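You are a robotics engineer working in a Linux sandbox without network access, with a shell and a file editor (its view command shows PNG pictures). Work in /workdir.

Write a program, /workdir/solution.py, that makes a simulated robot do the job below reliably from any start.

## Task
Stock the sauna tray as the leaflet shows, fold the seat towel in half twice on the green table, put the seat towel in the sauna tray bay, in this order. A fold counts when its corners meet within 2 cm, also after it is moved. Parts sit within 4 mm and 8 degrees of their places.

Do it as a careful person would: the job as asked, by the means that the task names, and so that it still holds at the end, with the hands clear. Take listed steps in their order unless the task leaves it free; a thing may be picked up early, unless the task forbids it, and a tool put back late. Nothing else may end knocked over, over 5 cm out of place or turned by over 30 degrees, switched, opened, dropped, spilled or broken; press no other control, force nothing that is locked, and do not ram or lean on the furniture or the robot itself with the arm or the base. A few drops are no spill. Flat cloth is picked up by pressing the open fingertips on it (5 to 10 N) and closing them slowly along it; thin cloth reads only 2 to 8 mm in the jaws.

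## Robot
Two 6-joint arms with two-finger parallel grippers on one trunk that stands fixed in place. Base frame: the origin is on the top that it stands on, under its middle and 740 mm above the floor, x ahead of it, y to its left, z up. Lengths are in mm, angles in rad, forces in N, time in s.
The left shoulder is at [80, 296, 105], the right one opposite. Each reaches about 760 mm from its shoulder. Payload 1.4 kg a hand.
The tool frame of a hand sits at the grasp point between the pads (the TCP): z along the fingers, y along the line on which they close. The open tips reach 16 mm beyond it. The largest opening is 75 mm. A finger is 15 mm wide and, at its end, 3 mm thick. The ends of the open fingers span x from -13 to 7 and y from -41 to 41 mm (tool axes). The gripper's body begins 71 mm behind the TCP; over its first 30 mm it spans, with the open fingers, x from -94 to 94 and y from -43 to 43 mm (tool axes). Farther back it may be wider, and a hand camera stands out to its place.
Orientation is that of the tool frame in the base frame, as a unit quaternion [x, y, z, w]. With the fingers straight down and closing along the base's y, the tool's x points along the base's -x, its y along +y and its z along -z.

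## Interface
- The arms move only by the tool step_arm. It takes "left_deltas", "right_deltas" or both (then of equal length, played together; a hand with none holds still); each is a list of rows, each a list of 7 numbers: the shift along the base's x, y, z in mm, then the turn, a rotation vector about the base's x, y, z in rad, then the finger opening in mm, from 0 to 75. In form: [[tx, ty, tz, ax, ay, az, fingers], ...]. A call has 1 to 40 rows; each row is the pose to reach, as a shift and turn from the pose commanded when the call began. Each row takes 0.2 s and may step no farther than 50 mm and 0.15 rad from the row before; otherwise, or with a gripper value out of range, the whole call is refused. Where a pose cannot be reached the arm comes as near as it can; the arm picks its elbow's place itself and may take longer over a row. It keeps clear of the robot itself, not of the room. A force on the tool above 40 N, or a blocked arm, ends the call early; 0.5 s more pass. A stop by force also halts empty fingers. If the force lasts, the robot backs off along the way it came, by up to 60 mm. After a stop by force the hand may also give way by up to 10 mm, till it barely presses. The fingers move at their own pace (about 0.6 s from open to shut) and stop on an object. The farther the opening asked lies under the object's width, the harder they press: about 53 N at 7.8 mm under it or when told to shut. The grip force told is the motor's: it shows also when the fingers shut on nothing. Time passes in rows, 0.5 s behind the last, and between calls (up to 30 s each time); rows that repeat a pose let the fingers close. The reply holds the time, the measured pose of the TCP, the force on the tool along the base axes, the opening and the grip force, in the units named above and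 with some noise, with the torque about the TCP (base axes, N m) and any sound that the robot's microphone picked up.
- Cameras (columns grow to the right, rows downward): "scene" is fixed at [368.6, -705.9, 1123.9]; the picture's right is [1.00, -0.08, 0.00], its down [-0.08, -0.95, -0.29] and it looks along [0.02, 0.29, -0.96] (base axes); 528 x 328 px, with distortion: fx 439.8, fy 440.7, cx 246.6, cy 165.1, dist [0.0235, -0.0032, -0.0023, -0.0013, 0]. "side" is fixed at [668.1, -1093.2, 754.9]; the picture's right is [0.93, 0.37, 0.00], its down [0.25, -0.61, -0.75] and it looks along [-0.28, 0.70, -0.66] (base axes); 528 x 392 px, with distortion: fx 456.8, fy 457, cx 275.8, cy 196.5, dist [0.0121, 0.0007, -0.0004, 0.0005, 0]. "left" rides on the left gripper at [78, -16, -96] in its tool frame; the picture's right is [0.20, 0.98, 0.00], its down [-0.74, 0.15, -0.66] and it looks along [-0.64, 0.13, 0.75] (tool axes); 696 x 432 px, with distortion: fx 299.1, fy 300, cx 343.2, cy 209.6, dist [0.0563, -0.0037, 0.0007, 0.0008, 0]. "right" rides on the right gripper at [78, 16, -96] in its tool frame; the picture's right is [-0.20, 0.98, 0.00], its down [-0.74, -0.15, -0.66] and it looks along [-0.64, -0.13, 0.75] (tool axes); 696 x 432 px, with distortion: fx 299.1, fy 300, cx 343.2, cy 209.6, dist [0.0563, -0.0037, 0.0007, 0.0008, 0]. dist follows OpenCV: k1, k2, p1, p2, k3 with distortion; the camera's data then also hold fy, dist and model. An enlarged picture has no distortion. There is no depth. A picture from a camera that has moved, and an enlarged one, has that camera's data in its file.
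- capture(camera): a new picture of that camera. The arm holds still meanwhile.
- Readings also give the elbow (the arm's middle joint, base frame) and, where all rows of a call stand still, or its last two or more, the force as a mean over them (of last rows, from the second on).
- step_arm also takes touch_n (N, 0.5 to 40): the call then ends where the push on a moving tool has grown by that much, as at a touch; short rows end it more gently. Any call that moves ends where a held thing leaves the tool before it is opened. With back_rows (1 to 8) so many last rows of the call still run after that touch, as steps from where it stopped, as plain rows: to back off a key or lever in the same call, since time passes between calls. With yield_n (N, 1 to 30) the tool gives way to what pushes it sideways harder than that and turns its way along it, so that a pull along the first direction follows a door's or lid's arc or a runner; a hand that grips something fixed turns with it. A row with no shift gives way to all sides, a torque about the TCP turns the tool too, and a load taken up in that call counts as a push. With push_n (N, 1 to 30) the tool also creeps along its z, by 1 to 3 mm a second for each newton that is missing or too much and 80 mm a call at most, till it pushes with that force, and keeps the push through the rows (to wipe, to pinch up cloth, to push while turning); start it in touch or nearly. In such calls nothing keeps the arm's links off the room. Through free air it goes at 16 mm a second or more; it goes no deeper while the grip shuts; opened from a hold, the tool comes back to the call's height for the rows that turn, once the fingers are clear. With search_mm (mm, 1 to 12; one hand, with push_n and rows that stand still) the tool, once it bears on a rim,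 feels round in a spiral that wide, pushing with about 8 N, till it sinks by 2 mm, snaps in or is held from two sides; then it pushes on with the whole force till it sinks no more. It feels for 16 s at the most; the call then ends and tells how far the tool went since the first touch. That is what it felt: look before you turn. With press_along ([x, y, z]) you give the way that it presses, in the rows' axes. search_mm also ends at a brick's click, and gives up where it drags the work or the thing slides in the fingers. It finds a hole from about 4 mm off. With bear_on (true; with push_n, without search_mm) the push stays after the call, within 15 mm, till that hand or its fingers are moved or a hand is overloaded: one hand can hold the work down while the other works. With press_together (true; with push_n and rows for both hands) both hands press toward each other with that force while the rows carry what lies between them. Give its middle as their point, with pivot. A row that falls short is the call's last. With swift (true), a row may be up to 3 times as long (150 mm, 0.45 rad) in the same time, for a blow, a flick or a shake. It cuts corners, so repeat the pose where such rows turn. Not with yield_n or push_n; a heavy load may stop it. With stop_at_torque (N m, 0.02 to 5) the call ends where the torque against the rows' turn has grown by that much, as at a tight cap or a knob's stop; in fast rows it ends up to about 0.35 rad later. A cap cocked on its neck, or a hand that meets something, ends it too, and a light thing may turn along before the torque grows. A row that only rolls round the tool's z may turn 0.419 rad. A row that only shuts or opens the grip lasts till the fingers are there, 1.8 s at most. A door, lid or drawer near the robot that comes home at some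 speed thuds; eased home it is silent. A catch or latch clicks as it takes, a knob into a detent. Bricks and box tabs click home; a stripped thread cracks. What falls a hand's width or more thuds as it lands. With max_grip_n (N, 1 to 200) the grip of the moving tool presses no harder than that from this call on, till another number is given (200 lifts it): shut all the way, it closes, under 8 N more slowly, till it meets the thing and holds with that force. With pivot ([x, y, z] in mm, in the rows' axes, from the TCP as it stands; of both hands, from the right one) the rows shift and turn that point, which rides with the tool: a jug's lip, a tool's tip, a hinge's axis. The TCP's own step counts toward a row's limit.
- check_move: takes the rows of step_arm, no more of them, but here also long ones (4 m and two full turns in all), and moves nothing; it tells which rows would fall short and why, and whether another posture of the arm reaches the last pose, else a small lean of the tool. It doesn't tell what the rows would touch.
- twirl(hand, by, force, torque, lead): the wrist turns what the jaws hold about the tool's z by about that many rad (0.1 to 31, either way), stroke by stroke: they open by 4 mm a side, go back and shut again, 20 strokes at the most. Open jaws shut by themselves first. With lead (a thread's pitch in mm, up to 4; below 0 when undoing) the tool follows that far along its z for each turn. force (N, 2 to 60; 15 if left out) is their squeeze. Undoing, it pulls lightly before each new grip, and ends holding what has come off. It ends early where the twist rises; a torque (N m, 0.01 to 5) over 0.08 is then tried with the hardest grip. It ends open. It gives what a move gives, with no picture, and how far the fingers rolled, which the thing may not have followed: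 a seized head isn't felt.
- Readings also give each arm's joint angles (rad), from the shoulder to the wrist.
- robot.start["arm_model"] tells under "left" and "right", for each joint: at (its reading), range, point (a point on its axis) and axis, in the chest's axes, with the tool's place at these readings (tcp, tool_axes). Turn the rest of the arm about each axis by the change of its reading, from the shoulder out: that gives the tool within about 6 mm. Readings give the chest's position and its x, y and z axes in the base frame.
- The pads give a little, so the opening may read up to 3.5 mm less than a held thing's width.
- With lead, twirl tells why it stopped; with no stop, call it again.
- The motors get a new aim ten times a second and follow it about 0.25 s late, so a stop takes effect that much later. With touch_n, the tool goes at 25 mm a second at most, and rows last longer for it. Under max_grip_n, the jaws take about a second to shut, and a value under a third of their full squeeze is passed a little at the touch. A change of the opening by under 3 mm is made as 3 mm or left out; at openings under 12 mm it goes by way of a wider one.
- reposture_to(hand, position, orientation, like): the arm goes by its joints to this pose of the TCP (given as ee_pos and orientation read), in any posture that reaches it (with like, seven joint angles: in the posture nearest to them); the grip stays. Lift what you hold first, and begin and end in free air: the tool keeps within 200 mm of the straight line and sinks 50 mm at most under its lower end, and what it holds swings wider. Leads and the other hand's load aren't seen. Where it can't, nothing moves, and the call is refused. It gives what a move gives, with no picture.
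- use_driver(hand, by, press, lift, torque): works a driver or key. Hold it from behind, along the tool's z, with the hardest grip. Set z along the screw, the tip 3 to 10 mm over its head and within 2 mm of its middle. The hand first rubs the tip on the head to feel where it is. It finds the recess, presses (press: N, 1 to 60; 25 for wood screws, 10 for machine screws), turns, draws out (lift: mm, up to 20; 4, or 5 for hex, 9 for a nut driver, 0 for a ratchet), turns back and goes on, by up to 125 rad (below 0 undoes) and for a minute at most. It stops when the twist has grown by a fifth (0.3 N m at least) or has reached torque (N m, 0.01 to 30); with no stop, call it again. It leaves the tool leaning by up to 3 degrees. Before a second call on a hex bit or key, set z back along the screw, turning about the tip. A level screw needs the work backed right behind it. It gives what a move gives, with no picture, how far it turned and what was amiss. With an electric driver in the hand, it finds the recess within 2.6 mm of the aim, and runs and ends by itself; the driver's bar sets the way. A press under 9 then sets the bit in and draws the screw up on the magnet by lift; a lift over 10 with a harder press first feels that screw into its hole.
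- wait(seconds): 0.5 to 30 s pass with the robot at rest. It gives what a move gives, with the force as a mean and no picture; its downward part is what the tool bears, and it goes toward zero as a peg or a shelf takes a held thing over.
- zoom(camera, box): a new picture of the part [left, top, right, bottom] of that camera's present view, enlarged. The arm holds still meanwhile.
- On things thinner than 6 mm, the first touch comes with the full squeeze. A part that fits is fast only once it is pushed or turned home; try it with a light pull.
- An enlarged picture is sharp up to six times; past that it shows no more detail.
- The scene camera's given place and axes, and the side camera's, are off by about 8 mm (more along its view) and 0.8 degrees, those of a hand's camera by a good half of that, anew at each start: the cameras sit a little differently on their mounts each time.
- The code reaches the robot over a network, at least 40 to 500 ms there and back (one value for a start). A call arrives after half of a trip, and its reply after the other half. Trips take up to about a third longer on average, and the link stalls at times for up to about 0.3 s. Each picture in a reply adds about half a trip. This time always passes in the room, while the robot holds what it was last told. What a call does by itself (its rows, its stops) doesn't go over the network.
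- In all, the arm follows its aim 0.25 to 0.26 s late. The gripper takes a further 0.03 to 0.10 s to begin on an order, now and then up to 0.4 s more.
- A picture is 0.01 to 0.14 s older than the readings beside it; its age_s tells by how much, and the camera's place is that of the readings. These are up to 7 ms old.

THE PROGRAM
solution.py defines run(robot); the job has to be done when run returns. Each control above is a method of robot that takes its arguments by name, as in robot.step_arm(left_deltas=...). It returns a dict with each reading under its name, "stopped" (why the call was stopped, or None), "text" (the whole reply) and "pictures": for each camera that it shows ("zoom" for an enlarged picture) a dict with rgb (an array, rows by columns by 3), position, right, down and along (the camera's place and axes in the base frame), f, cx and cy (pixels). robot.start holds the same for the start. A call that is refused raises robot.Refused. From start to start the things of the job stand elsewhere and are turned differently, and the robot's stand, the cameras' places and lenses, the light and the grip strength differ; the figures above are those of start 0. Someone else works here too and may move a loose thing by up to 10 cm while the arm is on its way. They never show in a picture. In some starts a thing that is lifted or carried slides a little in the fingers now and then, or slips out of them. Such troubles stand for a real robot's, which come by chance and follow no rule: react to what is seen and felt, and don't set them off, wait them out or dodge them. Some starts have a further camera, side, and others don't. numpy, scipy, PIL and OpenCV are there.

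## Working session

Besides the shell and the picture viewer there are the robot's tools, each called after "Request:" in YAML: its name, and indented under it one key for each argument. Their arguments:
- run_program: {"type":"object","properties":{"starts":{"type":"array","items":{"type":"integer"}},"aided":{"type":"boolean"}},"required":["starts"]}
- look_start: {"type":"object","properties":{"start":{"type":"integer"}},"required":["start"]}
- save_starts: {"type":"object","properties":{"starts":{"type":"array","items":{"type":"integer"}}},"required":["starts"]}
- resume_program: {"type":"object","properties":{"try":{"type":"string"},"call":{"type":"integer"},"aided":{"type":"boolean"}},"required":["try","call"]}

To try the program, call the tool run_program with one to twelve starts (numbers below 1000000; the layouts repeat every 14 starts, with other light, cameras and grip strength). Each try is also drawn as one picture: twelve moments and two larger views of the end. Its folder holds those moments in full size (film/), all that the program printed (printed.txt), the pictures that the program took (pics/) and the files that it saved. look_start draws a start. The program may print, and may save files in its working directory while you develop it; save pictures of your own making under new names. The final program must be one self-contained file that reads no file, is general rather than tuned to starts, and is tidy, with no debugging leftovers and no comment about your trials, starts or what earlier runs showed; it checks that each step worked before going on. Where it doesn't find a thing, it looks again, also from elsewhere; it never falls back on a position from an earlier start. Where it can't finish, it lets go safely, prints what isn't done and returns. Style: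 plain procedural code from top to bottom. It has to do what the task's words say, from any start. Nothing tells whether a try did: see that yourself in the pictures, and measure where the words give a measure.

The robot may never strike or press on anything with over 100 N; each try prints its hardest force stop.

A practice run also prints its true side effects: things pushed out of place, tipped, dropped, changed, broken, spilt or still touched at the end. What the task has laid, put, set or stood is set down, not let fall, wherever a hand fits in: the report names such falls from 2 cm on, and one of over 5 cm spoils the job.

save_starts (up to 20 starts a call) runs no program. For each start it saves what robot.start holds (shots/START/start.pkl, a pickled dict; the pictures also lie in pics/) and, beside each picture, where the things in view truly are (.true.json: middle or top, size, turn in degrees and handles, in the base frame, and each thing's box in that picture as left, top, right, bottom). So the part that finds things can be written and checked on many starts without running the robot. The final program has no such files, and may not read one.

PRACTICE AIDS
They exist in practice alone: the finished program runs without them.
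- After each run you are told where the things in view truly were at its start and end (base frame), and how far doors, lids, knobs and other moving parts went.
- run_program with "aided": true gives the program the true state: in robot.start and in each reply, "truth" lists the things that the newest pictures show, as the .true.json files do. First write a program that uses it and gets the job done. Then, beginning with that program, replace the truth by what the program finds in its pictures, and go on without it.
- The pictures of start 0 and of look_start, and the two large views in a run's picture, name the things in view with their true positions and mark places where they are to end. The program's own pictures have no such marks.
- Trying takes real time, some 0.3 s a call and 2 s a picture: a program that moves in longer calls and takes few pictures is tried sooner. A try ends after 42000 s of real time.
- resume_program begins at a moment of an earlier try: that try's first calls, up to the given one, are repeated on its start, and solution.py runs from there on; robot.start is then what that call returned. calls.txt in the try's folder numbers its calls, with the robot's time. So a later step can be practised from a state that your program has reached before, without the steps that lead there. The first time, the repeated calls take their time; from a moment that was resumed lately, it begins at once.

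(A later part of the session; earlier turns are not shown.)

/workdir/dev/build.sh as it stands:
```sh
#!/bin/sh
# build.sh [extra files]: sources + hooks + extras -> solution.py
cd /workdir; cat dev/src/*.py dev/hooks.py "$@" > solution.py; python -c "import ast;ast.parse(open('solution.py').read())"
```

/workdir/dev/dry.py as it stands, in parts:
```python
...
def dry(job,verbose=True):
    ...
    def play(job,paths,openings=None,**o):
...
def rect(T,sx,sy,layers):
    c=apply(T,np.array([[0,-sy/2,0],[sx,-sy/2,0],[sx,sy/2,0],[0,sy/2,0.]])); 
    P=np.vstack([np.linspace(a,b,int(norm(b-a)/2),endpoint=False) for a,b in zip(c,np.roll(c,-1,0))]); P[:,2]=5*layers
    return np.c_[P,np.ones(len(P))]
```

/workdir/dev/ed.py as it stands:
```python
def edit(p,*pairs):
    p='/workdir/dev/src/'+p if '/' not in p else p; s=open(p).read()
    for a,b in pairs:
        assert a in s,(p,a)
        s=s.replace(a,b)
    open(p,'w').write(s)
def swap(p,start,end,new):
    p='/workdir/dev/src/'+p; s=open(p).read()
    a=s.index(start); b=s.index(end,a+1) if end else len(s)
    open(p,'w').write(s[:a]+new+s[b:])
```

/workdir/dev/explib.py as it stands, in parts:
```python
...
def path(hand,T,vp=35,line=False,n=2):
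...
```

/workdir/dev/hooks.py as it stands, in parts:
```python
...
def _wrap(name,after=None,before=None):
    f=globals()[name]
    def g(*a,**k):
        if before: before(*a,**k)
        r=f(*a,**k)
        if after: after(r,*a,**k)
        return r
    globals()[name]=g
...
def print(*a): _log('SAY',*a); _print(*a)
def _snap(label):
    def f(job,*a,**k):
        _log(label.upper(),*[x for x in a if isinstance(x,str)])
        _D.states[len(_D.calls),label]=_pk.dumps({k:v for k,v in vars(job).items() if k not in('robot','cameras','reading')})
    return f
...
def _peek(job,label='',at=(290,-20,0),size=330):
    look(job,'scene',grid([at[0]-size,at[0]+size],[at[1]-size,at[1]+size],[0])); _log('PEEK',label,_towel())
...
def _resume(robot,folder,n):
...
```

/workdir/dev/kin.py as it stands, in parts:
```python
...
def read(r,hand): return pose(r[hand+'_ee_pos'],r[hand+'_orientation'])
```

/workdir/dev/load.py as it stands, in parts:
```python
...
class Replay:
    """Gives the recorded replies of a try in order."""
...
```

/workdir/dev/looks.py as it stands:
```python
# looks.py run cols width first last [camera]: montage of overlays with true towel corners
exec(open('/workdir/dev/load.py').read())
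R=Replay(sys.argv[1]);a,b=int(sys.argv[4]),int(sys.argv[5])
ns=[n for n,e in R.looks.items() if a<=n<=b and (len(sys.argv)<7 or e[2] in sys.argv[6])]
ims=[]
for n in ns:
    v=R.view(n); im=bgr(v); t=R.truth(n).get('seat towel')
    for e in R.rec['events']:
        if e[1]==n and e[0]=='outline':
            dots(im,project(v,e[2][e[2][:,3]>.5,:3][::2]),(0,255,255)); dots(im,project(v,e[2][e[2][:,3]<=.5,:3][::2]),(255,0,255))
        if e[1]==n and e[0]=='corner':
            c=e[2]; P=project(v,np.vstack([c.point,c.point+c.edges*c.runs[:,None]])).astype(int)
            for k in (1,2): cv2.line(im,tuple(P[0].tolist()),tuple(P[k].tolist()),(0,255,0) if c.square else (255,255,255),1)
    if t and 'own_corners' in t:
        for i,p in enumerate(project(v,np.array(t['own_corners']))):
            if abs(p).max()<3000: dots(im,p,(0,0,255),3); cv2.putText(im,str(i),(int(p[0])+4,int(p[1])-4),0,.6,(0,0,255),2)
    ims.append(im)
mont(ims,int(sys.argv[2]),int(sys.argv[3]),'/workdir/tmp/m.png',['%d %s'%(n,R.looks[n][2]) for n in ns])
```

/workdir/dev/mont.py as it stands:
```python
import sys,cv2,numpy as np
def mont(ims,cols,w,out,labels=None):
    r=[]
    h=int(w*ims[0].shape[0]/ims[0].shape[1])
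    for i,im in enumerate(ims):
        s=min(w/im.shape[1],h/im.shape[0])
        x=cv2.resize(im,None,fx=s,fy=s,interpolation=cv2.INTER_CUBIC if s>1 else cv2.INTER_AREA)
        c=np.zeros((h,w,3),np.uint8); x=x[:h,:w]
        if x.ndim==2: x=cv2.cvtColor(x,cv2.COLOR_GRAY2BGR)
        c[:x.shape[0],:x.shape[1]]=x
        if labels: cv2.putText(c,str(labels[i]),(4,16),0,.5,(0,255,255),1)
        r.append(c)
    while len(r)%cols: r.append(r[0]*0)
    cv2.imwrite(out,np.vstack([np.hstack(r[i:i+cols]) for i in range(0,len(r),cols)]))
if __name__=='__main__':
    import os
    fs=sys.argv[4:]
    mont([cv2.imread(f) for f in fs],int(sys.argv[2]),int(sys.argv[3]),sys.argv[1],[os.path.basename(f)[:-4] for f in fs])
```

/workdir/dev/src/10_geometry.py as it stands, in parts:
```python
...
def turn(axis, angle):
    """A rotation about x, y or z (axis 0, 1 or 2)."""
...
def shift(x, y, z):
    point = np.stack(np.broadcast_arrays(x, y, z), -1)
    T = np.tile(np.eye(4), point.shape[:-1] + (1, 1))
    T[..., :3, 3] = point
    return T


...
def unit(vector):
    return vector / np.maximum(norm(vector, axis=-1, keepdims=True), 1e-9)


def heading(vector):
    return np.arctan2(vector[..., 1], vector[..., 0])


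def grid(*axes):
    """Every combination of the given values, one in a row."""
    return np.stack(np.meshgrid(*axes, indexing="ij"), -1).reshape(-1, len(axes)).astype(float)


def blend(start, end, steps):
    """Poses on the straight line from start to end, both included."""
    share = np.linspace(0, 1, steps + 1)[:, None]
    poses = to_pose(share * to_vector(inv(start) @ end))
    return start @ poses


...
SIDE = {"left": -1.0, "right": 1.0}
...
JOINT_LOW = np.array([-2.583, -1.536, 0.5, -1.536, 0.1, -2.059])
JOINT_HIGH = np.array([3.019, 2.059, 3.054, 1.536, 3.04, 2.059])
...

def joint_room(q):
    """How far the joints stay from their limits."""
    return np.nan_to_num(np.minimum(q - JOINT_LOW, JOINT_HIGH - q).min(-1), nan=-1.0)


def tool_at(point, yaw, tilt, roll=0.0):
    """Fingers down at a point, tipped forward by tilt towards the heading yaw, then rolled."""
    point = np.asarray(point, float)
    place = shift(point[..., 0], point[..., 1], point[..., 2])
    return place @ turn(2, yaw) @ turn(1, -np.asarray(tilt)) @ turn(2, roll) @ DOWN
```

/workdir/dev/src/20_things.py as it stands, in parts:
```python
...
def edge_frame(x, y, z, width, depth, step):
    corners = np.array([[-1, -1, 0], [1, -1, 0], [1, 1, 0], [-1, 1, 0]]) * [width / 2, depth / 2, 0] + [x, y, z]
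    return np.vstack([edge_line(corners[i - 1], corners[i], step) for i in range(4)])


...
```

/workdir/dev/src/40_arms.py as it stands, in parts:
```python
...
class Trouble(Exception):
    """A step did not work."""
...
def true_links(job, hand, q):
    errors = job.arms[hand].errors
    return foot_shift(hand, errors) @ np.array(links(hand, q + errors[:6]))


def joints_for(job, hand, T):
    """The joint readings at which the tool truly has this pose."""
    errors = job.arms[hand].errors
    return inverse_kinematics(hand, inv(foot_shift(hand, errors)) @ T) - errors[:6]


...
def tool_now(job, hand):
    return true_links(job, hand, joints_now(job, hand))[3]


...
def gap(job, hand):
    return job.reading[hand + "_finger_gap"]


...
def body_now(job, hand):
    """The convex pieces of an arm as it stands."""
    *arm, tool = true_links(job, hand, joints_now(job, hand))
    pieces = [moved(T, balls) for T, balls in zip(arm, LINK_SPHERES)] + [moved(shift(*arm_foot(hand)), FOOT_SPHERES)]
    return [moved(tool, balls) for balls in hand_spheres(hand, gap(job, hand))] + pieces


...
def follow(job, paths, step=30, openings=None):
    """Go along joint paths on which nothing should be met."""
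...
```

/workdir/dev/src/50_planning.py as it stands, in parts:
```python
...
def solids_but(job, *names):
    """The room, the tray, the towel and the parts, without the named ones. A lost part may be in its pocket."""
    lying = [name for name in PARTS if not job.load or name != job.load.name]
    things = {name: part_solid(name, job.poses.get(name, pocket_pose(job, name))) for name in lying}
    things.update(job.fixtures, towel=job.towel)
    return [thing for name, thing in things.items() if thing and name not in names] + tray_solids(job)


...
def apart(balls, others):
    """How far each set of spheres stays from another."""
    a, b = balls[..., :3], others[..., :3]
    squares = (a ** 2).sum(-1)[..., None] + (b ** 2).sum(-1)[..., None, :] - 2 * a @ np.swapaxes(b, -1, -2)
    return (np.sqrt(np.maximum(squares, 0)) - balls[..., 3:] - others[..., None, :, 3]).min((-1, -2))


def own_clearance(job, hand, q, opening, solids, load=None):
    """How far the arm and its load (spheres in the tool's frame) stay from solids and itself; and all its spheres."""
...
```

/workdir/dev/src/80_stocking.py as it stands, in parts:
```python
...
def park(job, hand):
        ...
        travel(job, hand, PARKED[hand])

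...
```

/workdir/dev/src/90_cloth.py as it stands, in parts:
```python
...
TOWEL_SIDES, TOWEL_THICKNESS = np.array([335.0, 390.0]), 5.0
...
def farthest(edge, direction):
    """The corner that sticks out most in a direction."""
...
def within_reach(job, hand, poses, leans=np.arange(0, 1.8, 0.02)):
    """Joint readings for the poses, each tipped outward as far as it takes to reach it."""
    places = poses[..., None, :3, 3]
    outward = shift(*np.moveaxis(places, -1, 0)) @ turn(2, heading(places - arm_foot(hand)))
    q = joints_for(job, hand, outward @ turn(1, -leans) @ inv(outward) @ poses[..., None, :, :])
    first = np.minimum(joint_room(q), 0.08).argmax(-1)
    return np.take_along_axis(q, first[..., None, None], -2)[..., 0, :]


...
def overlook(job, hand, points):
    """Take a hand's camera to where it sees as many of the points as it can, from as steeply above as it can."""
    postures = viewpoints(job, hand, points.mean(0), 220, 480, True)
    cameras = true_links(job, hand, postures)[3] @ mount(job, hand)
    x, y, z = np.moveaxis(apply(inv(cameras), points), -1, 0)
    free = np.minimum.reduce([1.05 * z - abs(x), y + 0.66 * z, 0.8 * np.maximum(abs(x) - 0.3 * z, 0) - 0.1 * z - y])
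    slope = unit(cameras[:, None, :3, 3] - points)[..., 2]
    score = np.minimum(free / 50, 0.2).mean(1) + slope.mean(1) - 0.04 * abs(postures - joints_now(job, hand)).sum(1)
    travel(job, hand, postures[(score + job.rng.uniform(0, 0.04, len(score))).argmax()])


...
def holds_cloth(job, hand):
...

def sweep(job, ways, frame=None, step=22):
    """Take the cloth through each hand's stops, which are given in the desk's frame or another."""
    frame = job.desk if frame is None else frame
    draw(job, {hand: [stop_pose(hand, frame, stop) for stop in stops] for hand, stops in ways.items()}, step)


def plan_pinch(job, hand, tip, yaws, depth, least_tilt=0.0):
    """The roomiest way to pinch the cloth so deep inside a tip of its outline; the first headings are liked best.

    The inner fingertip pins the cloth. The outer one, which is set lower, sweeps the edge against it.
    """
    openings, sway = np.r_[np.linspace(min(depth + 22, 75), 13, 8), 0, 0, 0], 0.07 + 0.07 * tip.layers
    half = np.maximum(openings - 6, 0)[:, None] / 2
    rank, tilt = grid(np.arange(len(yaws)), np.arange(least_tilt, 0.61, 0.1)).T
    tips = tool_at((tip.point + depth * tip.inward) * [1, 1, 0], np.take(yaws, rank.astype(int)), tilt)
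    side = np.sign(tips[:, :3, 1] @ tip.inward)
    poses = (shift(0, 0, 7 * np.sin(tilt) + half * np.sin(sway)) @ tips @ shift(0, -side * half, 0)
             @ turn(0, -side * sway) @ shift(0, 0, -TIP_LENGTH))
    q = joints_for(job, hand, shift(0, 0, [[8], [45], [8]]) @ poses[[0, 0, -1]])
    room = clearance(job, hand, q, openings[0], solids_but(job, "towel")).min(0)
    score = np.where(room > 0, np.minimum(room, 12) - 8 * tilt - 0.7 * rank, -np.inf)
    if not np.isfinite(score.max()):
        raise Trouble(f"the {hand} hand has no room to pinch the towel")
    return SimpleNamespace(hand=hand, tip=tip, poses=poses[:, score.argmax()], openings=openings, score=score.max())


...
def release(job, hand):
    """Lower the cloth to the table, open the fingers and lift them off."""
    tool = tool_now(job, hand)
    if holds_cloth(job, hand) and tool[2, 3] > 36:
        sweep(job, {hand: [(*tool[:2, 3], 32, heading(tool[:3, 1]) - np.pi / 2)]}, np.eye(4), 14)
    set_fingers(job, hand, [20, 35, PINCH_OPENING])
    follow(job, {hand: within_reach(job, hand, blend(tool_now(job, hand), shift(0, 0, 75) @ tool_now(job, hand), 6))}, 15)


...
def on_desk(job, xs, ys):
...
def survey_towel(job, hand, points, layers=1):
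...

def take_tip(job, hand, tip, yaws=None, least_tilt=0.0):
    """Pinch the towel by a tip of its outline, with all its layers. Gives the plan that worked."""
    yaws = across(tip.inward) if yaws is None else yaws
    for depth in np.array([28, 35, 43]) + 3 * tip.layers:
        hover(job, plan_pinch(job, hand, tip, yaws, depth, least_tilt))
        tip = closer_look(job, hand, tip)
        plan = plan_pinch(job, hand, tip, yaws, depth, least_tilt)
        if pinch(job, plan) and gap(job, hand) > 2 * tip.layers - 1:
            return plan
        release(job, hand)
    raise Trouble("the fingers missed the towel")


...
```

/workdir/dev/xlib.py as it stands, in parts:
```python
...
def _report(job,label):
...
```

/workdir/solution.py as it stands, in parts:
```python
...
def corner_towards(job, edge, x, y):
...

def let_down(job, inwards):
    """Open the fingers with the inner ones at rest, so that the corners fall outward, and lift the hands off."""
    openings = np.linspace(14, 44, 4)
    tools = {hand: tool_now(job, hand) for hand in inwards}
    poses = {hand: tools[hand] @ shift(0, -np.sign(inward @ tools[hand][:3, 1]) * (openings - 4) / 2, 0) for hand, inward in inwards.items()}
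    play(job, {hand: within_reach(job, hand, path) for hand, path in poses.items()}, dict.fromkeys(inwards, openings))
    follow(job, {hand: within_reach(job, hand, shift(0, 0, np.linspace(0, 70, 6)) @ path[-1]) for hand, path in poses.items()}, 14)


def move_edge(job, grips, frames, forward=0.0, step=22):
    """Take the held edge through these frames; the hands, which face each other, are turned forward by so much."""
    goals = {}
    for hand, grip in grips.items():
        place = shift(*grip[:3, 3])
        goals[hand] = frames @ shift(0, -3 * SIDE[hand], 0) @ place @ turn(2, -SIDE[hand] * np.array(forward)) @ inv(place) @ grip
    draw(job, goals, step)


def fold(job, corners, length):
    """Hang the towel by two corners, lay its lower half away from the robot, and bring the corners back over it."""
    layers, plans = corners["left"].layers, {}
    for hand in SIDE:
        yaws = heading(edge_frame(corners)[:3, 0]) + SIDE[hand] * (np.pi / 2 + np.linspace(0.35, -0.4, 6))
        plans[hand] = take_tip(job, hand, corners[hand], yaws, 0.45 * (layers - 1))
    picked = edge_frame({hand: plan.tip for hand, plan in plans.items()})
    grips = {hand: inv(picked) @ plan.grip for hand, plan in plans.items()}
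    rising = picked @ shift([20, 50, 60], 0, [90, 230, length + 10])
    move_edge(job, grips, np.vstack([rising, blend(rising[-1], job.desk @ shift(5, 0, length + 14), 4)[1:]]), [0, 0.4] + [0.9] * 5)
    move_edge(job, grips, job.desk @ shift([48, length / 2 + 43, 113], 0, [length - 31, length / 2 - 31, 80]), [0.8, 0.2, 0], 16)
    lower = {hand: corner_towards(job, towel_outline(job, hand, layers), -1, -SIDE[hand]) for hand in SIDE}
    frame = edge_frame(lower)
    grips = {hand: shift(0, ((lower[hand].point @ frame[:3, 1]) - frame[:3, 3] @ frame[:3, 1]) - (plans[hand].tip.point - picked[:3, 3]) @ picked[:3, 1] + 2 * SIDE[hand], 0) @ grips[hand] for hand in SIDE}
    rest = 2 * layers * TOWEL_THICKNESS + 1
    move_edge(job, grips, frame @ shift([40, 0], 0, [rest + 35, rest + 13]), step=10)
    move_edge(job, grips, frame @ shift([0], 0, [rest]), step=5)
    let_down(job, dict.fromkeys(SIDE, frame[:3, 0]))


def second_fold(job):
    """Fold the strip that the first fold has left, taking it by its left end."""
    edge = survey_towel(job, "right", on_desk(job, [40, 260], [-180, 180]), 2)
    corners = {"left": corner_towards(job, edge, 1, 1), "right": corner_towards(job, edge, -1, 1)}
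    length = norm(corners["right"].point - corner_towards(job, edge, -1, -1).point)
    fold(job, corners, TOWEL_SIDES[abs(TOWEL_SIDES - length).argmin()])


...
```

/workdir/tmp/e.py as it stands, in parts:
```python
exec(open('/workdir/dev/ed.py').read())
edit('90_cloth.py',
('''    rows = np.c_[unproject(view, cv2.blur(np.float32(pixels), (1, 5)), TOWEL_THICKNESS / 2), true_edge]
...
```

```bash
cd /workdir && cat > dev/t36.py <<'E'
exec(open('/workdir/dev/dry.py').read())
import copy
base=Replay('042_start2').job(412)
def draw(job, goals, step=22):
    paths, bodies = {}, {hand: np.vstack(body_now(job, hand))[None, ::2] for hand in SIDE}; out=[]
    for hand, poses in goals.items():
        corners = [tool_now(job, hand), *poses]
        paths[hand] = within_reach(job, hand, np.vstack([blend(a, b, 8) for a, b in zip(corners, corners[1:])]))
        room, body = own_clearance(job, hand, paths[hand], 10, solids_but(job, "towel")); bodies[hand]=body[:,::2]
        out.append(hand[0]+str(room.reshape(-1,9).min(1).round().astype(int)))
        if V: print(hand,'jroom',joint_room(paths[hand]).reshape(-1,9).min(1),'lean',np.degrees(np.arccos(-true_links(job,hand,np.nan_to_num(paths[hand]))[3][8::9,2,2])).round())
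    print('  ',*out,'pair',apart(bodies['left'],bodies['right']).reshape(-1,9).min(1).round().astype(int))
    follow(job,paths,step)
def towel_outline(job,hand,layers=1):
    if all(holds_cloth(job,h) for h in SIDE): return rect(job.desk@shift(55,0,0),170,195 if layers==2 else 335,layers)
    return rect(job.desk@shift(48,0,0),192,335,layers)
V=len(sys.argv)>1
for d in [(160,-145,.3),(185,-150,.3),(185,-170,.35)]:
    job=copy.copy(base); job.arms=copy.deepcopy(base.arms); dry(job,False); job.desk=shift(*d[:2],0)@turn(2,d[2]); print(d)
    try: second_fold(job)
    except Trouble as e: print(e)
E
python dev/t36.py 1
```

```text
(160, -145, 0.3)
left jroom [0.15 0.09 0.08 0.08 0.1  0.08 0.08] lean [28. 30. 45. 45. 47. 51. 50.]
right jroom [ 0.08  0.08 -0.23 -0.23 -0.19 -0.24 -0.16] lean [34. 38. 75. 79. 74. 68. 62.]
   l[47 36 33 32 38 34  0] r[  7  26 -90 -90 -75 -97 -64] pair [ 40  46  86  97 111 126 128]
left jroom [0.08 0.09 0.59] lean [46. 28. 28.]
right jroom [0.08 0.08 0.69] lean [41. 34. 34.]
   l[  4  23 106] r[ 33  33 104] pair [103  32  37]
left jroom [0.83 0.91] lean [28. 28.]
right jroom [0.68 0.5 ] lean [34. 34.]
   l[82 41] r[84 48] pair [45 45]
left jroom [0.95] lean [28.]
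right jroom [0.45] lean [34.]
   l[41] r[48] pair [45]
(185, -150, 0.3)
left jroom [0.12 0.09 0.08 0.08 0.09 0.08 0.08] lean [28. 31. 47. 48. 49. 51. 51.]
right jroom [0.21 0.09 0.08 0.08 0.08 0.08 0.08] lean [28. 35. 82. 55. 62. 59. 53.]
   l[32 36 33 33 34 33 23] r[14 34 32 33 32 33 33] pair [ 31  34  71  93 112 115 119]
left jroom [0.09 0.08 0.58] lean [46. 28. 28.]
right jroom [0.08 0.08 0.53] lean [39. 28. 28.]
   l[ 24  34 128] r[ 34  33 142] pair [92 23 28]
left jroom [0.83 0.91] lean [28. 28.]
right jroom [0.68 0.63] lean [28. 28.]
   l[105  63] r[130  92] pair [36 36]
left jroom [0.96] lean [28.]
right jroom [0.58] lean [28.]
   l[63] r[92] pair [36]
(185, -170, 0.35)
left jroom [0.23 0.11 0.08 0.08 0.08 0.09 0.09] lean [28. 31. 48. 49. 50. 52. 51.]
right jroom [ 0.18  0.08 -0.1  -0.1   0.08  0.08  0.09] lean [34. 40. 79. 70. 78. 63. 53.]
   l[49 46 32 32 34 34 35] r[  3  26 -38 -38  32  32  35] pair [ 40  43  84  96 115 123 120]
left jroom [0.09 0.1  0.54] lean [46. 28. 28.]
right jroom [0.08 0.09 0.64] lean [39. 34. 34.]
   l[ 35  38 114] r[ 32  37 137] pair [103  33  37]
left jroom [0.8  0.87] lean [28. 28.]
right jroom [0.74 0.58] lean [34. 34.]
   l[91 51] r[118  85] pair [45 45]
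left jroom [0.91] lean [28.]
right jroom [0.54] lean [34.]
   l[51] r[85] pair [45]
```

```bash
cd /workdir && python - <<'E'
exec(open('/workdir/dev/ed.py').read())
swap('95_folding.py','def move_edge(','def second_fold(','''def move_edge(job, grips, frames, forward=0.0, step=22):
    """Take the held edge through these frames. The hands face each other, or are turned by a share of the way forward."""
    goals = {}
    for hand, grip in grips.items():
        poses = frames @ grip
        places = shift(*poses[:, :3, 3].T)
        turns = forward * (SIDE[hand] * 0.6 - heading(-poses[:, :3, 0] @ job.desk[:3, :3]))
        goals[hand] = places @ turn(2, turns) @ inv(places) @ poses
    draw(job, goals, step)


def fold(job, corners, length):
    """Hang the towel by two corners, lay its lower half away from the robot, and bring the corners back over it."""
    layers, plans = corners["left"].layers, {}
    for hand in SIDE:
        yaws = heading(edge_frame(corners)[:3, 0]) + SIDE[hand] * (np.pi / 2 + np.linspace(0.35, -0.4, 6))
        plans[hand] = take_tip(job, hand, corners[hand], yaws, 0.5 * (layers - 1))
    picked = edge_frame({hand: plan.tip for hand, plan in plans.items()})
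    grips = {hand: shift(0, -2 * SIDE[hand], 0) @ inv(picked) @ plan.grip for hand, plan in plans.items()}
    rising = picked @ shift([20, 50, 60], 0, [90, 230, length + 10])
    swinging = blend(rising[-1], job.desk @ shift(5, 0, length + 14), 4)[1:]
    move_edge(job, grips, np.vstack([rising, swinging]), np.array([0, 0.2, 0.45, 0.6, 0.73, 0.87, 1]))
    move_edge(job, grips, job.desk @ shift([48, length / 2 + 43, 113], 0, [length - 31, length / 2 - 31, 80]), np.array([0.85, 0.2, 0]), 16)
    frame = edge_frame({hand: corner_towards(job, towel_outline(job, hand, layers), -1, -SIDE[hand]) for hand in SIDE})
    rest = 2 * layers * TOWEL_THICKNESS + 1
    move_edge(job, grips, frame @ shift([40, 0], 0, [rest + 35, rest + 13]), step=10)
    move_edge(job, grips, frame @ shift([0], 0, [rest]), step=5)
    let_down(job, dict.fromkeys(SIDE, frame[:3, 0]))


''')
E
sed -i 's/^for d in .*/for d in [(160,-145,.3),(175,-150,.3),(190,-150,.3),(180,-165,.35),(180,-165,.25)]:/' dev/t36.py; python dev/t36.py
```

```text
(160, -145, 0.3)
   l[44 46 32 37 35 30 -6] r[ 5  3  5 28 34 33 32] pair [ 50  56  74  85  96 103 117]
   l[ -6  17 103] r[ 33  38 102] pair [89 39 47]
   l[81 40] r[83 48] pair [54 54]
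   l[40] r[48] pair [54]
(175, -150, 0.3)
   l[36 40 32 32 38 33  7] r[13 19 21 33 32 32 32] pair [ 50  54  69  83  91  97 111]
   l[  7  33 116] r[ 33  34 117] pair [86 39 47]
   l[93 53] r[98 63] pair [54 54]
   l[53] r[63] pair [54]
(190, -150, 0.3)
   l[26 33 34 32 37 39 18] r[16 32 32 33 33 37 33] pair [ 42  40  54  74  83  91 102]
   l[ 18  34 130] r[ 33  38 138] pair [79 31 39]
   l[108  67] r[134  97] pair [46 46]
   l[67] r[97] pair [46]
(180, -165, 0.35)
   l[46 48 37 39 36 32 23] r[ 3 22 31 33 33 35 33] pair [ 41  41  59  79  88  96 109]
   l[ 24  32 107] r[ 33  34 133] pair [83 33 38]
   l[85 45] r[113  78] pair [45 45]
   l[45] r[78] pair [45]
(180, -165, 0.25)
   l[33 36 32 34 34 34 21] r[12 34 33 35 33 36 34] pair [ 42  41  55  76  87  96 105]
   l[ 21  34 126] r[ 34  32 138] pair [79 31 39]
   l[104  64] r[119  79] pair [46 46]
   l[64] r[78] pair [46]
```

```bash
cd /workdir && cat > dev/x3.py <<'E'
def _main(robot):
    job=_resume(robot,'042_start2',412); job.desk=shift(185,-155,0)@turn(2,0.3)
    second_fold(job)
    park(job,'left')
    edge=survey_towel(job,'right',on_desk(job,[50,250],[-110,110]),4); _report(job,'fold2')
    _peek(job,at=on_desk(job,[150],[0])[0],size=130)
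    _snap('end')(job)
_wrap('move_edge',lambda r,job,*a,**k:_peek(job,at=(280,-100,0),size=230))
E
sh dev/build.sh dev/xlib.py dev/x3.py
```

```text
(no output)
```

Request:
resume_program:
  try: "042_start2"
  call: 412
  aided: true

```text
start 2: the program ran to its end; ended at 798 s after 38 calls; force stops 1, the hardest at 64 N; side effects: st cloth is still touched; picture: runs/043_start2/film.png
truly, at the start (base frame, mm): tar shampoo bottle middle [453.0, -198.0, 57.0], turned -25.0 degrees; lotion bottle middle [154.0, -330.0, 52.0], turned 131.0 degrees; birch scent bottle middle [250.0, -316.0, 49.0], turned -47.0 degrees; sauna honey bottle middle [179.0, -428.0, 40.0], turned -138.0 degrees; tar soap bar middle [300.0, -375.0, 35.0], turned 103.0 degrees; sauna sand timer middle [482.0, -267.0, 9.0], turned -44.0 degrees; nail brush middle [354.0, -253.0, 43.0], turned -136.0 degrees; pumice stone middle [242.0, -461.0, 38.0], turned 78.0 degrees; seat towel middle [217.0, -139.0, 21.0], its own corners [[182.0, -137.0, 3.0], [99.0, -172.0, 3.0], [236.0, -263.0, 3.0], [270.0, 8.0, 3.0]], 29% lying open; green table top [375.0, -191.0, 0.0], turned -45.0 degrees; sauna tray bay top [541.0, -463.0, 5.0], turned -45.0 degrees; sauna tray middle [502.0, -502.0, 15.0], turned -45.0 degrees
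truly, at the end (base frame, mm): tar shampoo bottle middle [466.0, -675.0, 63.0], turned -69.0 degrees; lotion bottle middle [330.0, -537.0, 58.0], turned 11.0 degrees; birch scent bottle middle [420.0, -629.0, 55.0], turned 147.0 degrees; sauna honey bottle middle [378.0, -584.0, 46.0], turned 117.0 degrees; tar soap bar middle [504.0, -628.0, 41.0], turned 135.0 degrees; sauna sand timer middle [458.0, -583.0, 71.0], turned -45.0 degrees; nail brush middle [418.0, -540.0, 49.0], turned -45.0 degrees; pumice stone middle [372.0, -497.0, 44.0], turned 134.0 degrees; seat towel middle [306.0, -98.0, 6.0], its own corners [[172.0, 34.0, 15.0], [273.0, -282.0, 12.0], [269.0, -286.0, 3.0], [167.0, 34.0, 6.0]], 50% lying open; green table top [375.0, -191.0, 0.0], turned -45.0 degrees; sauna tray bay top [541.0, -463.0, 5.0], turned -45.0 degrees
<run_path>.Trouble: the arm stopped in row 6 (left hand): the force on the tool passed its limit at 64 N (the readings are from after the stop)
450 t797 END cpu 1 8
```

```bash
cd /workdir && cut -c1-210 runs/043_start2/log.txt | tail -52; python dev/looks.py 043_start2 3 520 400 460
```

```text
418 t738  outline right 499 TRUE 157 23 16 | 271 -283 12 | 268 -286 3 | 153 28 7 open 0.51
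418 t738  corner 330 98 square 84 runs [120 168] true#0 err 172.9 75.1 -6.0
418 t738  corner 175 36 BLUNT 118 runs [192  12] true#0 err 17.8 12.9 -6.0
418 t738  corner 366 -252 BLUNT 112 runs [ 12 100] true#1 err 95.2 30.8 -2.0
418 t738 FOLD
418 t738 TAKE_TIP left
419 t744   step r 20 d -150.6 -472.0 92.8 at 174 -622 258 F 0 -1 0 gap 43.7 0.0  
420 t747   step r 12 d -342.9 66.4 73.4 at -168 -554 330 F 0 0 0 gap 43.7 0.0  
421 t750   step l 13 d 166.3 102.5 -22.3 at 303 84 78 F 1 -0 -0 gap 75.1 0.1  
422 t750  outline left 1613 TRUE 157 23 16 | 271 -283 12 | 268 -286 3 | 153 28 7 open 0.51
422 t750  corner 333 88 BLUNT 86 runs [54 12] true#0 err 175.8 65.4 -6.0
422 t750 PINCH
423 t752   step l 4 d 1.2 0.6 -31.1 at 304 86 50 F 0 -0 0 gap 55.9 0.2  
424 t753   step l 1 d 0.5 -0.4 -3.4 at 305 84 46 F 0 1 0 gap 55.9 0.0  
425 t755   step l 8 d 0.0 0.0 0.0 at 304 84 32 F -2 1 6 gap 55.9 0.0 {'push_n': 7} 
426 t757   step l 4 d 0.0 0.0 0.0 at 304 84 32 F 1 2 8 gap 55.9 0.0 {'push_n': 7} 
427 t760   step l 11 d 14.9 -20.3 -4.6 at 318 63 30 F -1 2 8 gap 4.9 6.2 {'push_n': 7} 
428 t762   step l 3 d 0.0 0.0 0.0 at 319 62 30 F 1 3 9 gap 2.4 34.4 {'max_grip_n': 40} 
429 t763   step l 3 d 0.0 0.0 0.0 at 320 62 30 F 0 2 9 gap 1.9 56.1 {'max_grip_n': 200} 
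429 t763 PINCHED left 1.9 -0.1 -2.6 1.8 yaw -138 lean 31
429 t763 RELEASE left
430 t765   step l 3 d 0.0 0.0 0.0 at 326 54 34 F 1 0 10 gap 53.7 0.1  
431 t766   step l 6 d -1.3 0.9 75.1 at 317 64 100 F 0 -1 -1 gap 54.0 0.1  
432 t768   step l 2 d -18.3 17.6 -21.6 at 299 81 79 F 2 -1 -0 gap 74.8 0.1  
433 t768  outline left 1550 TRUE 165 31 16 | 273 -282 12 | 269 -286 3 | 161 33 6 open 0.51
433 t768  corner 351 77 BLUNT 72 runs [34 18] true#0 err 185.6 45.5 -6.0
433 t768 PINCH
434 t770   step l 4 d 0.4 0.1 -31.4 at 300 81 49 F 0 -0 0 gap 62.9 0.0  
435 t772   step l 8 d 0.0 0.0 0.0 at 299 80 33 F 0 2 9 gap 62.9 0.1 {'push_n': 7} 
436 t774   step l 4 d 0.0 0.0 0.0 at 299 81 33 F -2 1 6 gap 62.9 0.1 {'push_n': 7} 
437 t776   step l 11 d 17.0 -23.1 -5.3 at 317 57 30 F -0 4 9 gap 0.0 39.5 {'push_n': 7} 
438 t778   step l 3 d 0.0 0.0 0.0 at 317 57 30 F 0 3 9 gap 0.0 39.6 {'max_grip_n': 40} 
439 t779   step l 3 d 0.0 0.0 0.0 at 317 57 30 F -0 2 10 gap 0.0 39.8 {'max_grip_n': 200} 
439 t779 PINCHED left 0.0 0.8 -1.3 1.9 yaw -138 lean 31
439 t779 RELEASE left
440 t781   step l 3 d 0.0 0.0 0.0 at 325 48 34 F 0 -1 8 gap 53.5 0.0  
441 t783   step l 6 d -1.3 0.9 75.1 at 315 59 101 F 0 -0 -1 gap 53.7 0.1  
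442 t784   step l 2 d -16.1 21.0 -22.7 at 299 80 78 F 1 -1 0 gap 74.8 0.0  
443 t784  outline left 1391 TRUE 171 34 15 | 273 -282 12 | 269 -286 3 | 167 35 6 open 0.5
443 t784  corner 356 76 BLUNT 80 runs [30 20] true#0 err 184.6 42.0 -5.0
443 t784 PINCH
444 t786   step l 4 d 0.1 -1.1 -31.6 at 300 79 50 F 1 -0 2 gap 70.7 0.1  
445 t787   step l 1 d -0.5 0.2 -2.5 at 298 79 47 F 1 -0 1 gap 70.7 0.1  
446 t790   step l 8 d 0.0 0.0 0.0 at 298 79 33 F 2 1 10 gap 70.5 0.0 {'push_n': 7} 
447 t791   step l 4 d 0.0 0.0 0.0 at 299 79 32 F -0 0 8 gap 70.5 0.2 {'push_n': 7} 
448 t794   step l 11 d 15.1 -29.2 -5.9 at 312 49 30 F -1 3 8 gap 0.0 42.8 {'push_n': 7} 
448 t794 PINCHED left 0.0 -3.1 0.2 2.6 yaw -147 lean 31
448 t794 RELEASE left
449 t796   step l 3 d 0.0 0.0 0.0 at 316 42 33 F 1 0 7 gap 53.7 0.1  
450 t797   step l 15 d -9.6 7.9 87.8 at 304 52 49 F -6 10 16 gap 53.7 0.0  stopped in row 6 (left hand): the force on the tool passed its limit at 64 N (the readings
450 t797 CRASH <run_path>.Trouble: the arm stopped in row 6 (left hand): the force on the tool passed its limit at 64 N (the readings are from after the stop) < 610, in follow < 1864, in release < 1899, in take
450 t797 END cpu 1 8
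```

View /workdir/tmp/m.png

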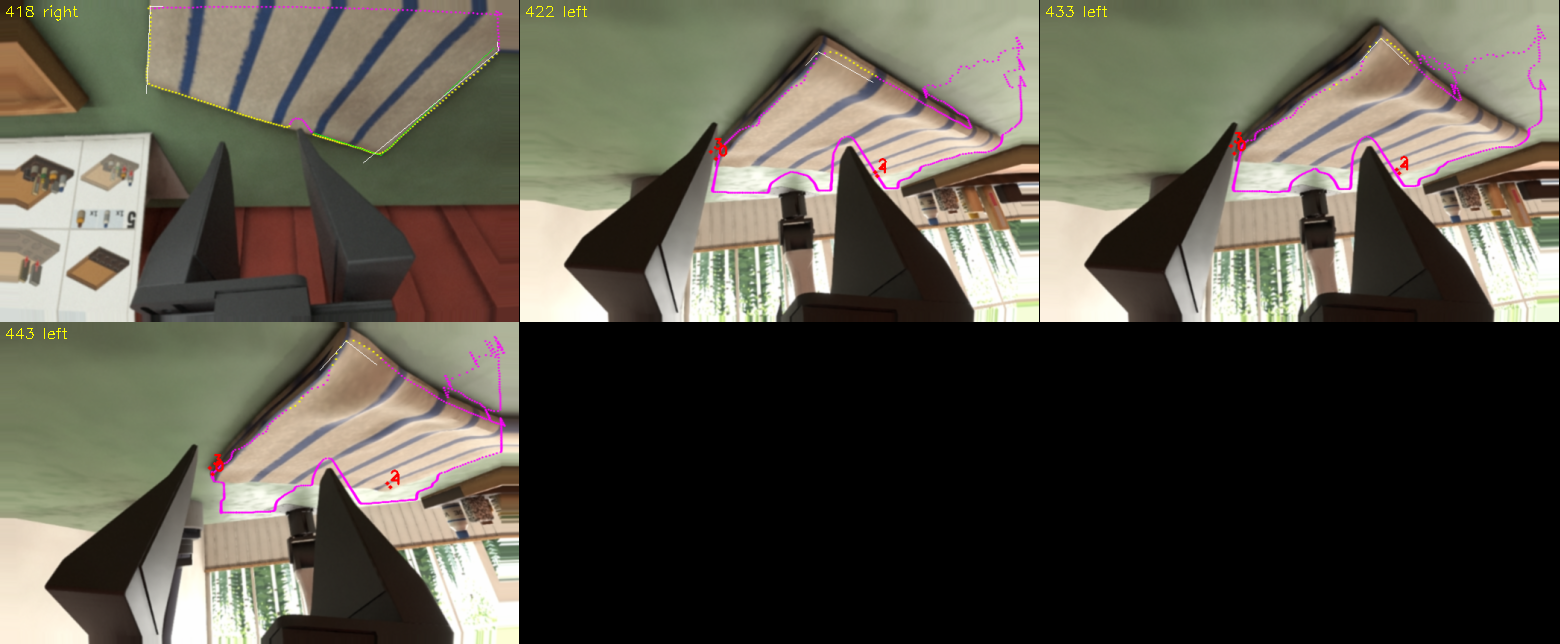

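```bash
cd /workdir
cat > dev/t35.py <<'E'
exec(open('/workdir/dev/load.py').read())
job=Replay('042_start2').job(412)
S=solids_but(job)
def body(h,T,op):
    q=joints_for(job,h,T); return own_clearance(job,h,q,op,S)
for end,near in ((1,'right'),(1,'left'),(-1,'left')):
  best=[]
  for X,Y,yaw in grid([150,175,200],[-170,-130,-90,-50],[-0.5,-0.3,0,0.3,0.5]):
    D=shift(X,Y,0)@turn(2,yaw)
    dh,t=grid([-0.3,-0.15,0,0.15,0.3],[0,0.1,0.2]).T
    out={}
    for h in SIDE:
        x=55+27 if h==near else 247-27
        T=D@tool_at(np.array([x,end*(167-18),8.]),SIDE[h]*np.pi/2+dh,t)
        T=T@turn(0,0.15*np.sign((inv(D)@T)[:,0,1])*(-1 if h==near else 1))
        rs=[body(h,T@shift(0,s*24,-16),o) for s,o in ((np.sign((inv(D)@T)[:,0,1])*(-1 if h==near else 1),56),(0*t,5))]
        up=body(h,shift(0,0,45)@T@shift(0,0,-16),56)
        out[h]=(np.min([rs[0][0],rs[1][0],up[0]],0),rs[1][1])
    P=np.array([apart(out['right'][1][i][None,::2],out['left'][1][:,::2]) for i in range(len(t))])
    sc=np.minimum(np.minimum(out['right'][0][:,None],out['left'][0][None]),P-15)
    sc=np.minimum(sc,40)-25*(t[:,None]+t[None])-10*(abs(dh)[:,None]+abs(dh)[None])
    i,j=np.unravel_index(sc.argmax(),sc.shape)
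    best.append((sc[i,j],'%d %d %.1f score %.0f right %.2f %.1f room %.0f left %.2f %.1f room %.0f pair %.0f'%(X,Y,yaw,sc[i,j],dh[i],t[i],out['right'][0][i],dh[j],t[j],out['left'][0][j],P[i,j])))
  print('end',end,'near',near)
  for b in sorted(best)[::-1][:9]: print('  ',b[1])
E
python dev/t35.py
```

```text
end 1 near right
   200 -130 0.5 score 40 right 0.00 0.0 room 53 left 0.00 0.0 room 78 pair 67
   175 -170 0.3 score 40 right 0.00 0.0 room 56 left 0.00 0.0 room 102 pair 60
   200 -170 0.5 score 38 right -0.15 0.0 room 46 left 0.00 0.0 room 111 pair 76
   200 -90 0.5 score 38 right 0.00 0.1 room 55 left 0.00 0.0 room 44 pair 62
   200 -170 0.3 score 38 right 0.00 0.0 room 80 left 0.00 0.1 room 98 pair 68
   200 -130 0.3 score 38 right 0.00 0.1 room 86 left 0.00 0.0 room 76 pair 56
   175 -130 0.3 score 38 right 0.00 0.0 room 61 left 0.00 0.1 room 89 pair 57
   150 -130 0.3 score 38 right 0.00 0.0 room 43 left 0.00 0.1 room 107 pair 61
   150 -170 0.3 score 37 right -0.15 0.0 room 39 left 0.00 0.0 room 122 pair 60
end 1 near left
   150 -90 -0.5 score 38 right 0.00 0.1 room 56 left 0.00 0.0 room 127 pair 59
   150 -130 -0.5 score 38 right 0.00 0.1 room 50 left 0.00 0.0 room 120 pair 60
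   150 -50 -0.5 score 35 right 0.00 0.2 room 66 left 0.00 0.0 room 124 pair 63
   150 -170 -0.5 score 35 right 0.00 0.2 room 41 left 0.00 0.0 room 109 pair 61
   150 -170 -0.3 score 35 right 0.00 0.2 room 70 left 0.00 0.0 room 103 pair 56
   150 -130 -0.3 score 35 right 0.00 0.2 room 84 left 0.00 0.0 room 115 pair 57
   175 -90 -0.5 score 34 right 0.00 0.2 room 56 left 0.00 0.0 room 145 pair 54
   175 -50 -0.5 score 34 right 0.00 0.2 room 47 left 0.00 0.0 room 126 pair 54
   150 -90 -0.3 score 34 right 0.00 0.2 room 55 left -0.15 0.0 room 105 pair 59
end -1 near left
   150 -50 0.3 score -24 right -0.30 0.2 room 58 left -0.30 0.2 room 29 pair 7
   150 -50 -0.5 score -28 right 0.00 0.1 room 87 left -0.30 0.2 room -16 pair -2
   150 -50 0.5 score -43 right 0.30 0.0 room 14 left 0.00 0.2 room 24 pair -20
   175 -50 0.5 score -54 right 0.30 0.0 room -20 left -0.30 0.2 room 39 pair -28
   175 -50 -0.5 score -80 right 0.00 0.0 room 88 left -0.30 0.2 room -72 pair -2
   200 -90 0.5 score -400 right 0.00 0.0 room -50 left 0.00 0.0 room -400 pair 402
   200 -90 0.3 score -400 right 0.00 0.0 room 4 left 0.00 0.0 room -400 pair 431
   200 -90 0.0 score -400 right 0.00 0.0 room 37 left 0.00 0.0 room -400 pair 463
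   200 -90 -0.5 score -400 right 0.00 0.0 room 46 left 0.00 0.0 room -400 pair 490
```

```bash
cd /workdir && python - <<'E'
exec(open('/workdir/dev/ed.py').read())
edit('10_geometry.py',('''def joint_room(q):
    """How far the joints stay from their limits."""
    return np.nan_to_num(np.minimum(q - JOINT_LOW, JOINT_HIGH - q).min(-1), nan=-1.0)''',
'''def joint_room(q, count=6):
    """How far the first so many joints stay from their limits."""
    return np.nan_to_num(np.minimum(q - JOINT_LOW, JOINT_HIGH - q)[..., :count].min(-1), nan=-1.0)'''))
edit('90_cloth.py',('np.minimum(joint_room(q), 0.08)','np.minimum(joint_room(q, 4), 0.08)'),
('np.minimum(free / 50, 0.2).mean(1)','np.minimum(free / 50, 0.5).mean(1)'),
('''    follow(job, {hand: within_reach(job, hand, blend(tool_now(job, hand), shift(0, 0, 75) @ tool_now(job, hand), 6))}, 15)''',
'''    glide(job, {hand: [shift(0, 0, 75) @ tool_now(job, hand)]}, 15)'''),
('yaws, depth, least_tilt=0.0)','yaws, depth)'),('np.arange(least_tilt, 0.61, 0.1)','np.arange(0, 0.61, 0.1)'),('yaws=None, least_tilt=0.0','yaws=None'),('depth, least_tilt)','depth)'))
swap('90_cloth.py','def draw(','def sweep(','''def glide(job, goals, step=22):
    """Move along straight lines through each hand's poses, if there is room."""
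    paths, bodies = {}, {hand: np.vstack(body_now(job, hand))[None] for hand in SIDE}
    for hand, poses in goals.items():
        corners = [tool_now(job, hand), *poses]
        paths[hand] = within_reach(job, hand, np.vstack([blend(a, b, 8) for a, b in zip(corners, corners[1:])]))
        room, bodies[hand] = own_clearance(job, hand, paths[hand], gap(job, hand), solids_but(job, "towel"))
        room = np.minimum(room, (bodies[hand][..., 2] - bodies[hand][..., 3]).min(-1))
        if room.min() < min(room[0], 0) - 3:
            raise Trouble(f"no room for the {hand} arm to move the towel")
    if apart(bodies["left"][:, ::2], bodies["right"][:, ::2]).min() < 15:
        raise Trouble("the arms would meet")
    follow(job, paths, step)


def draw(job, goals, step=22):
    """Glide with the cloth in the fingers."""
    glide(job, goals, step)
    if not all(holds_cloth(job, hand) for hand in goals):
        raise Trouble("the towel slipped out of the fingers")


''')
swap('95_folding.py','def let_down(',None,'''def let_down(job, inwards):
    """Open the fingers with the inner ones at rest, so that the corners fall outward, and lift the hands off."""
    openings = np.linspace(14, 44, 4)
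    tools = {hand: tool_now(job, hand) for hand in inwards}
    poses = {hand: tools[hand] @ shift(0, -np.sign(inward @ tools[hand][:3, 1]) * (openings - 4) / 2, 0) for hand, inward in inwards.items()}
    play(job, {hand: within_reach(job, hand, path) for hand, path in poses.items()}, dict.fromkeys(inwards, openings))
    glide(job, {hand: [shift(0, 0, 70) @ path[-1]] for hand, path in poses.items()}, 14)


def move_edge(job, grips, frames, step=22):
    draw(job, {hand: frames @ grip for hand, grip in grips.items()}, step)


def sight_corners(job, frame, corners, layers):
    """Better the corners that lie behind the frame's origin by what each hand's own camera sees."""
    for hand in SIDE:
        corner = farthest(towel_outline(job, hand, layers), frame[:3, :3] @ unit(np.array([-1, -SIDE[hand], 0])))
        if corner.square:
            corners[hand] = corner


def fold(job, corners, length, yaws, start):
    """Hang the towel by two corners, lay its lower half from the start's origin along its x, and bring the corners back over it."""
    layers = corners["left"].layers
    plans = {hand: take_tip(job, hand, corners[hand], yaws[hand]) for hand in SIDE}
    picked = edge_frame({hand: plan.tip for hand, plan in plans.items()})
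    grips = {hand: shift(0, -2 * SIDE[hand], 0) @ inv(picked) @ plan.grip for hand, plan in plans.items()}
    move_edge(job, grips, np.array([picked @ shift(20, 0, 90), picked @ shift(40, 0, 220), start @ shift(-45, 0, length + 12)]))
    move_edge(job, grips, start @ shift([-5, length / 2 - 10], 0, [length - 31, length / 2 - 31]), 16)
    lower = {}
    sight_corners(job, start, lower, layers)
    move_edge(job, grips, start @ shift([45], 0, [70]), 16)
    sight_corners(job, start, lower, layers)
    if len(lower) < 2:
        raise Trouble("the towel's lower corners do not lie flat")
    frame, rest = edge_frame(lower), 2 * layers * TOWEL_THICKNESS + 1
    move_edge(job, grips, frame @ shift([30, 0], 0, [rest + 30, rest + 13]), 10)
    move_edge(job, grips, frame @ shift([0], 0, [rest]), 5)
    let_down(job, {hand: frame[:3, :3] @ [1, SIDE[hand], 0] for hand in SIDE})


def second_fold(job):
    """Fold the strip that the first fold has left, taking it by its left end."""
    edge = survey_towel(job, "right", on_desk(job, [40, 260], [-180, 180]), 2)
    corners = {"left": corner_towards(job, edge, 1, 1), "right": corner_towards(job, edge, -1, 1)}
    length = norm(corners["right"].point - corner_towards(job, edge, -1, -1).point)
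    ahead = heading(edge_frame(corners)[:3, 0])
    yaws = {"left": ahead + np.array([0.1, 0, 0.25]), "right": ahead + np.pi - np.array([0.1, 0, 0.25])}
    fold(job, corners, TOWEL_SIDES[abs(TOWEL_SIDES - length).argmin()], yaws, job.desk @ shift(150, 150, 0) @ turn(2, -np.pi / 2))
''')
E
cat > dev/t36.py <<'E'
exec(open('/workdir/dev/dry.py').read())
import copy
base=Replay('042_start2').job(412)
def glide(job, goals, step=22):
    paths, bodies = {}, {hand: np.vstack(body_now(job, hand))[None, ::2] for hand in SIDE}; out=[]
    for hand, poses in goals.items():
        corners = [tool_now(job, hand), *poses]
        paths[hand] = within_reach(job, hand, np.vstack([blend(a, b, 8) for a, b in zip(corners, corners[1:])]))
        room, body = own_clearance(job, hand, paths[hand], 10, solids_but(job, "towel")); bodies[hand]=body[:,::2]
        out.append(hand[0]+str(room.reshape(-1,9).min(1).round().astype(int))+' lean'+str(np.degrees(np.arccos(-true_links(job,hand,np.nan_to_num(paths[hand]))[3][8::9,2,2])).astype(int)))
    print('  ',*out,'pair',apart(bodies['left'],bodies['right']).reshape(-1,9).min(1).round().astype(int))
    follow(job,paths,step)
def towel_outline(job,hand,layers=1):
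    if all(holds_cloth(job,h) for h in SIDE): return rect(job.desk@shift(150,150,0)@turn(2,-np.pi/2),170,195,2) if layers==2 else rect(job.desk@shift(55,0,0),190,335,1)
    return rect(job.desk@shift(55,0,0),192,335,layers) if layers==2 else rect(job.desk@shift(30,0,0),230,335,1)
V=len(sys.argv)>1
for d in [(160,-145,.3),(175,-150,.3),(175,-165,.4),(185,-130,.4)]:
    job=copy.copy(base); job.arms=copy.deepcopy(base.arms); dry(job,V); job.desk=shift(*d[:2],0)@turn(2,d[2]); print(d)
    try:
        e=towel_outline(job,'left'); c={h:corner_towards(job,e,-1,-SIDE[h]) for h in SIDE}; job.dry_gap=2.3
        fold(job,c,390,{h:d[2]-SIDE[h]*np.array([0.3,0.15,0]) for h in SIDE},job.desk@shift(55,0,0)); print('second'); job.dry_gap=4.3
        second_fold(job)
    except Trouble as e: print(e)
E
python dev/t36.py
```

```text
(160, -145, 0.3)
   l[33 33 12] lean[ 8 12 46] r[19 34 33] lean[ 8 22 66] pair [200 205 215]
   l[12 32] lean[38  8] r[33 35] lean[52 16] pair [250 206]
   l[54] lean[8] r[40] lean[8] pair [205]
   l[90 59] lean[8 8] r[80 48] lean[8 8] pair [206 206]
   l[53] lean[8] r[44] lean[8] pair [206]
   l[39] lean[8] r[39] lean[8] pair [224]
second
   l[37 34 37] lean[12 23 43] r[63 32 33] lean[12 21 46] pair [36 36 78]
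   l[33 35] lean[36 28] r[33 32] lean[37 12] pair [93 61]
   l[33] lean[11] r[88] lean[12] pair [47]
   l[33 73] lean[12 12] r[79 67] lean[12 12] pair [47 49]
   l[128] lean[12] r[67] lean[12] pair [57]
   l[43] lean[11] r[51] lean[12] pair [54]
(175, -150, 0.3)
   l[47 32 21] lean[ 8 12 46] r[31 34 33] lean[ 8 20 62] pair [197 204 213]
   l[21 34] lean[38  8] r[34 32] lean[50 17] pair [255 206]
   l[46] lean[8] r[35] lean[8] pair [205]
   l[104  72] lean[8 8] r[90 61] lean[8 8] pair [206 206]
   l[67] lean[8] r[57] lean[8] pair [206]
   l[53] lean[8] r[53] lean[8] pair [221]
second
   l[38 33 34] lean[11 23 43] r[75 36 40] lean[12 21 46] pair [32 35 75]
   l[32 33] lean[36 30] r[33 34] lean[37 12] pair [93 56]
   l[33] lean[11] r[100] lean[12] pair [47]
   l[34 48] lean[12 12] r[92 80] lean[12 12] pair [41 41]
   l[110] lean[12] r[80] lean[12] pair [49]
   l[34] lean[11] r[65] lean[12] pair [50]
(175, -165, 0.4)
   l[48 34 11] lean[ 8 12 45] r[40 34 33] lean[ 8 21 60] pair [174 182 207]
   l[11 32] lean[38  8] r[32 34] lean[49 18] pair [243 204]
   l[63] lean[8] r[47] lean[8] pair [204]
   l[96 69] lean[8 8] r[95 69] lean[8 8] pair [196 184]
   l[63] lean[8] r[65] lean[8] pair [184]
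   l[46] lean[8] r[65] lean[8] pair [198]
second
   l[50 33 37] lean[12 23 43] r[62 39 31] lean[12 20 44] pair [60 60 93]
   l[34 34] lean[36 29] r[31 34] lean[36 12] pair [103  71]
   l[40] lean[11] r[84] lean[12] pair [70]
   l[45 85] lean[12 12] r[71 62] lean[12 12] pair [70 71]
   l[135] lean[12] r[61] lean[12] pair [78]
   l[46] lean[12] r[41] lean[12] pair [77]
(185, -130, 0.4)
   l[43 32 25] lean[ 8 12 46] r[57 33 33] lean[ 8 21 59] pair [202 204 214]
   l[25 26] lean[39  8] r[33 37] lean[49 20] pair [257 207]
   l[26] lean[8] r[42] lean[8] pair [205]
   l[100  69] lean[8 8] r[107  86] lean[8 8] pair [206 206]
   l[63] lean[8] r[83] lean[8] pair [206]
   l[49] lean[8] r[79] lean[8] pair [230]
second
   l[59 32 32] lean[12 21 42] r[64 34 33] lean[12 20 45] pair [44 42 77]
   l[32 41] lean[35 25] r[32 33] lean[37 12] pair [96 62]
   l[51] lean[12] r[93] lean[12] pair [53]
   l[51 98] lean[12 12] r[85 71] lean[12 12] pair [53 59]
   l[103] lean[12] r[71] lean[12] pair [60]
   l[55] lean[12] r[57] lean[12] pair [59]
```

```bash
cd /workdir && sed -i 's/shift(185,-155,0)/shift(160,-145,0)/; s/on_desk(job,\[50,250\],\[-110,110\])/on_desk(job,[50,250],[-30,160])/; s/on_desk(job,\[150\],\[0\])/on_desk(job,[150],[70])/' dev/x3.py && sh dev/build.sh dev/xlib.py dev/x3.py
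```

```text
(no output)
```

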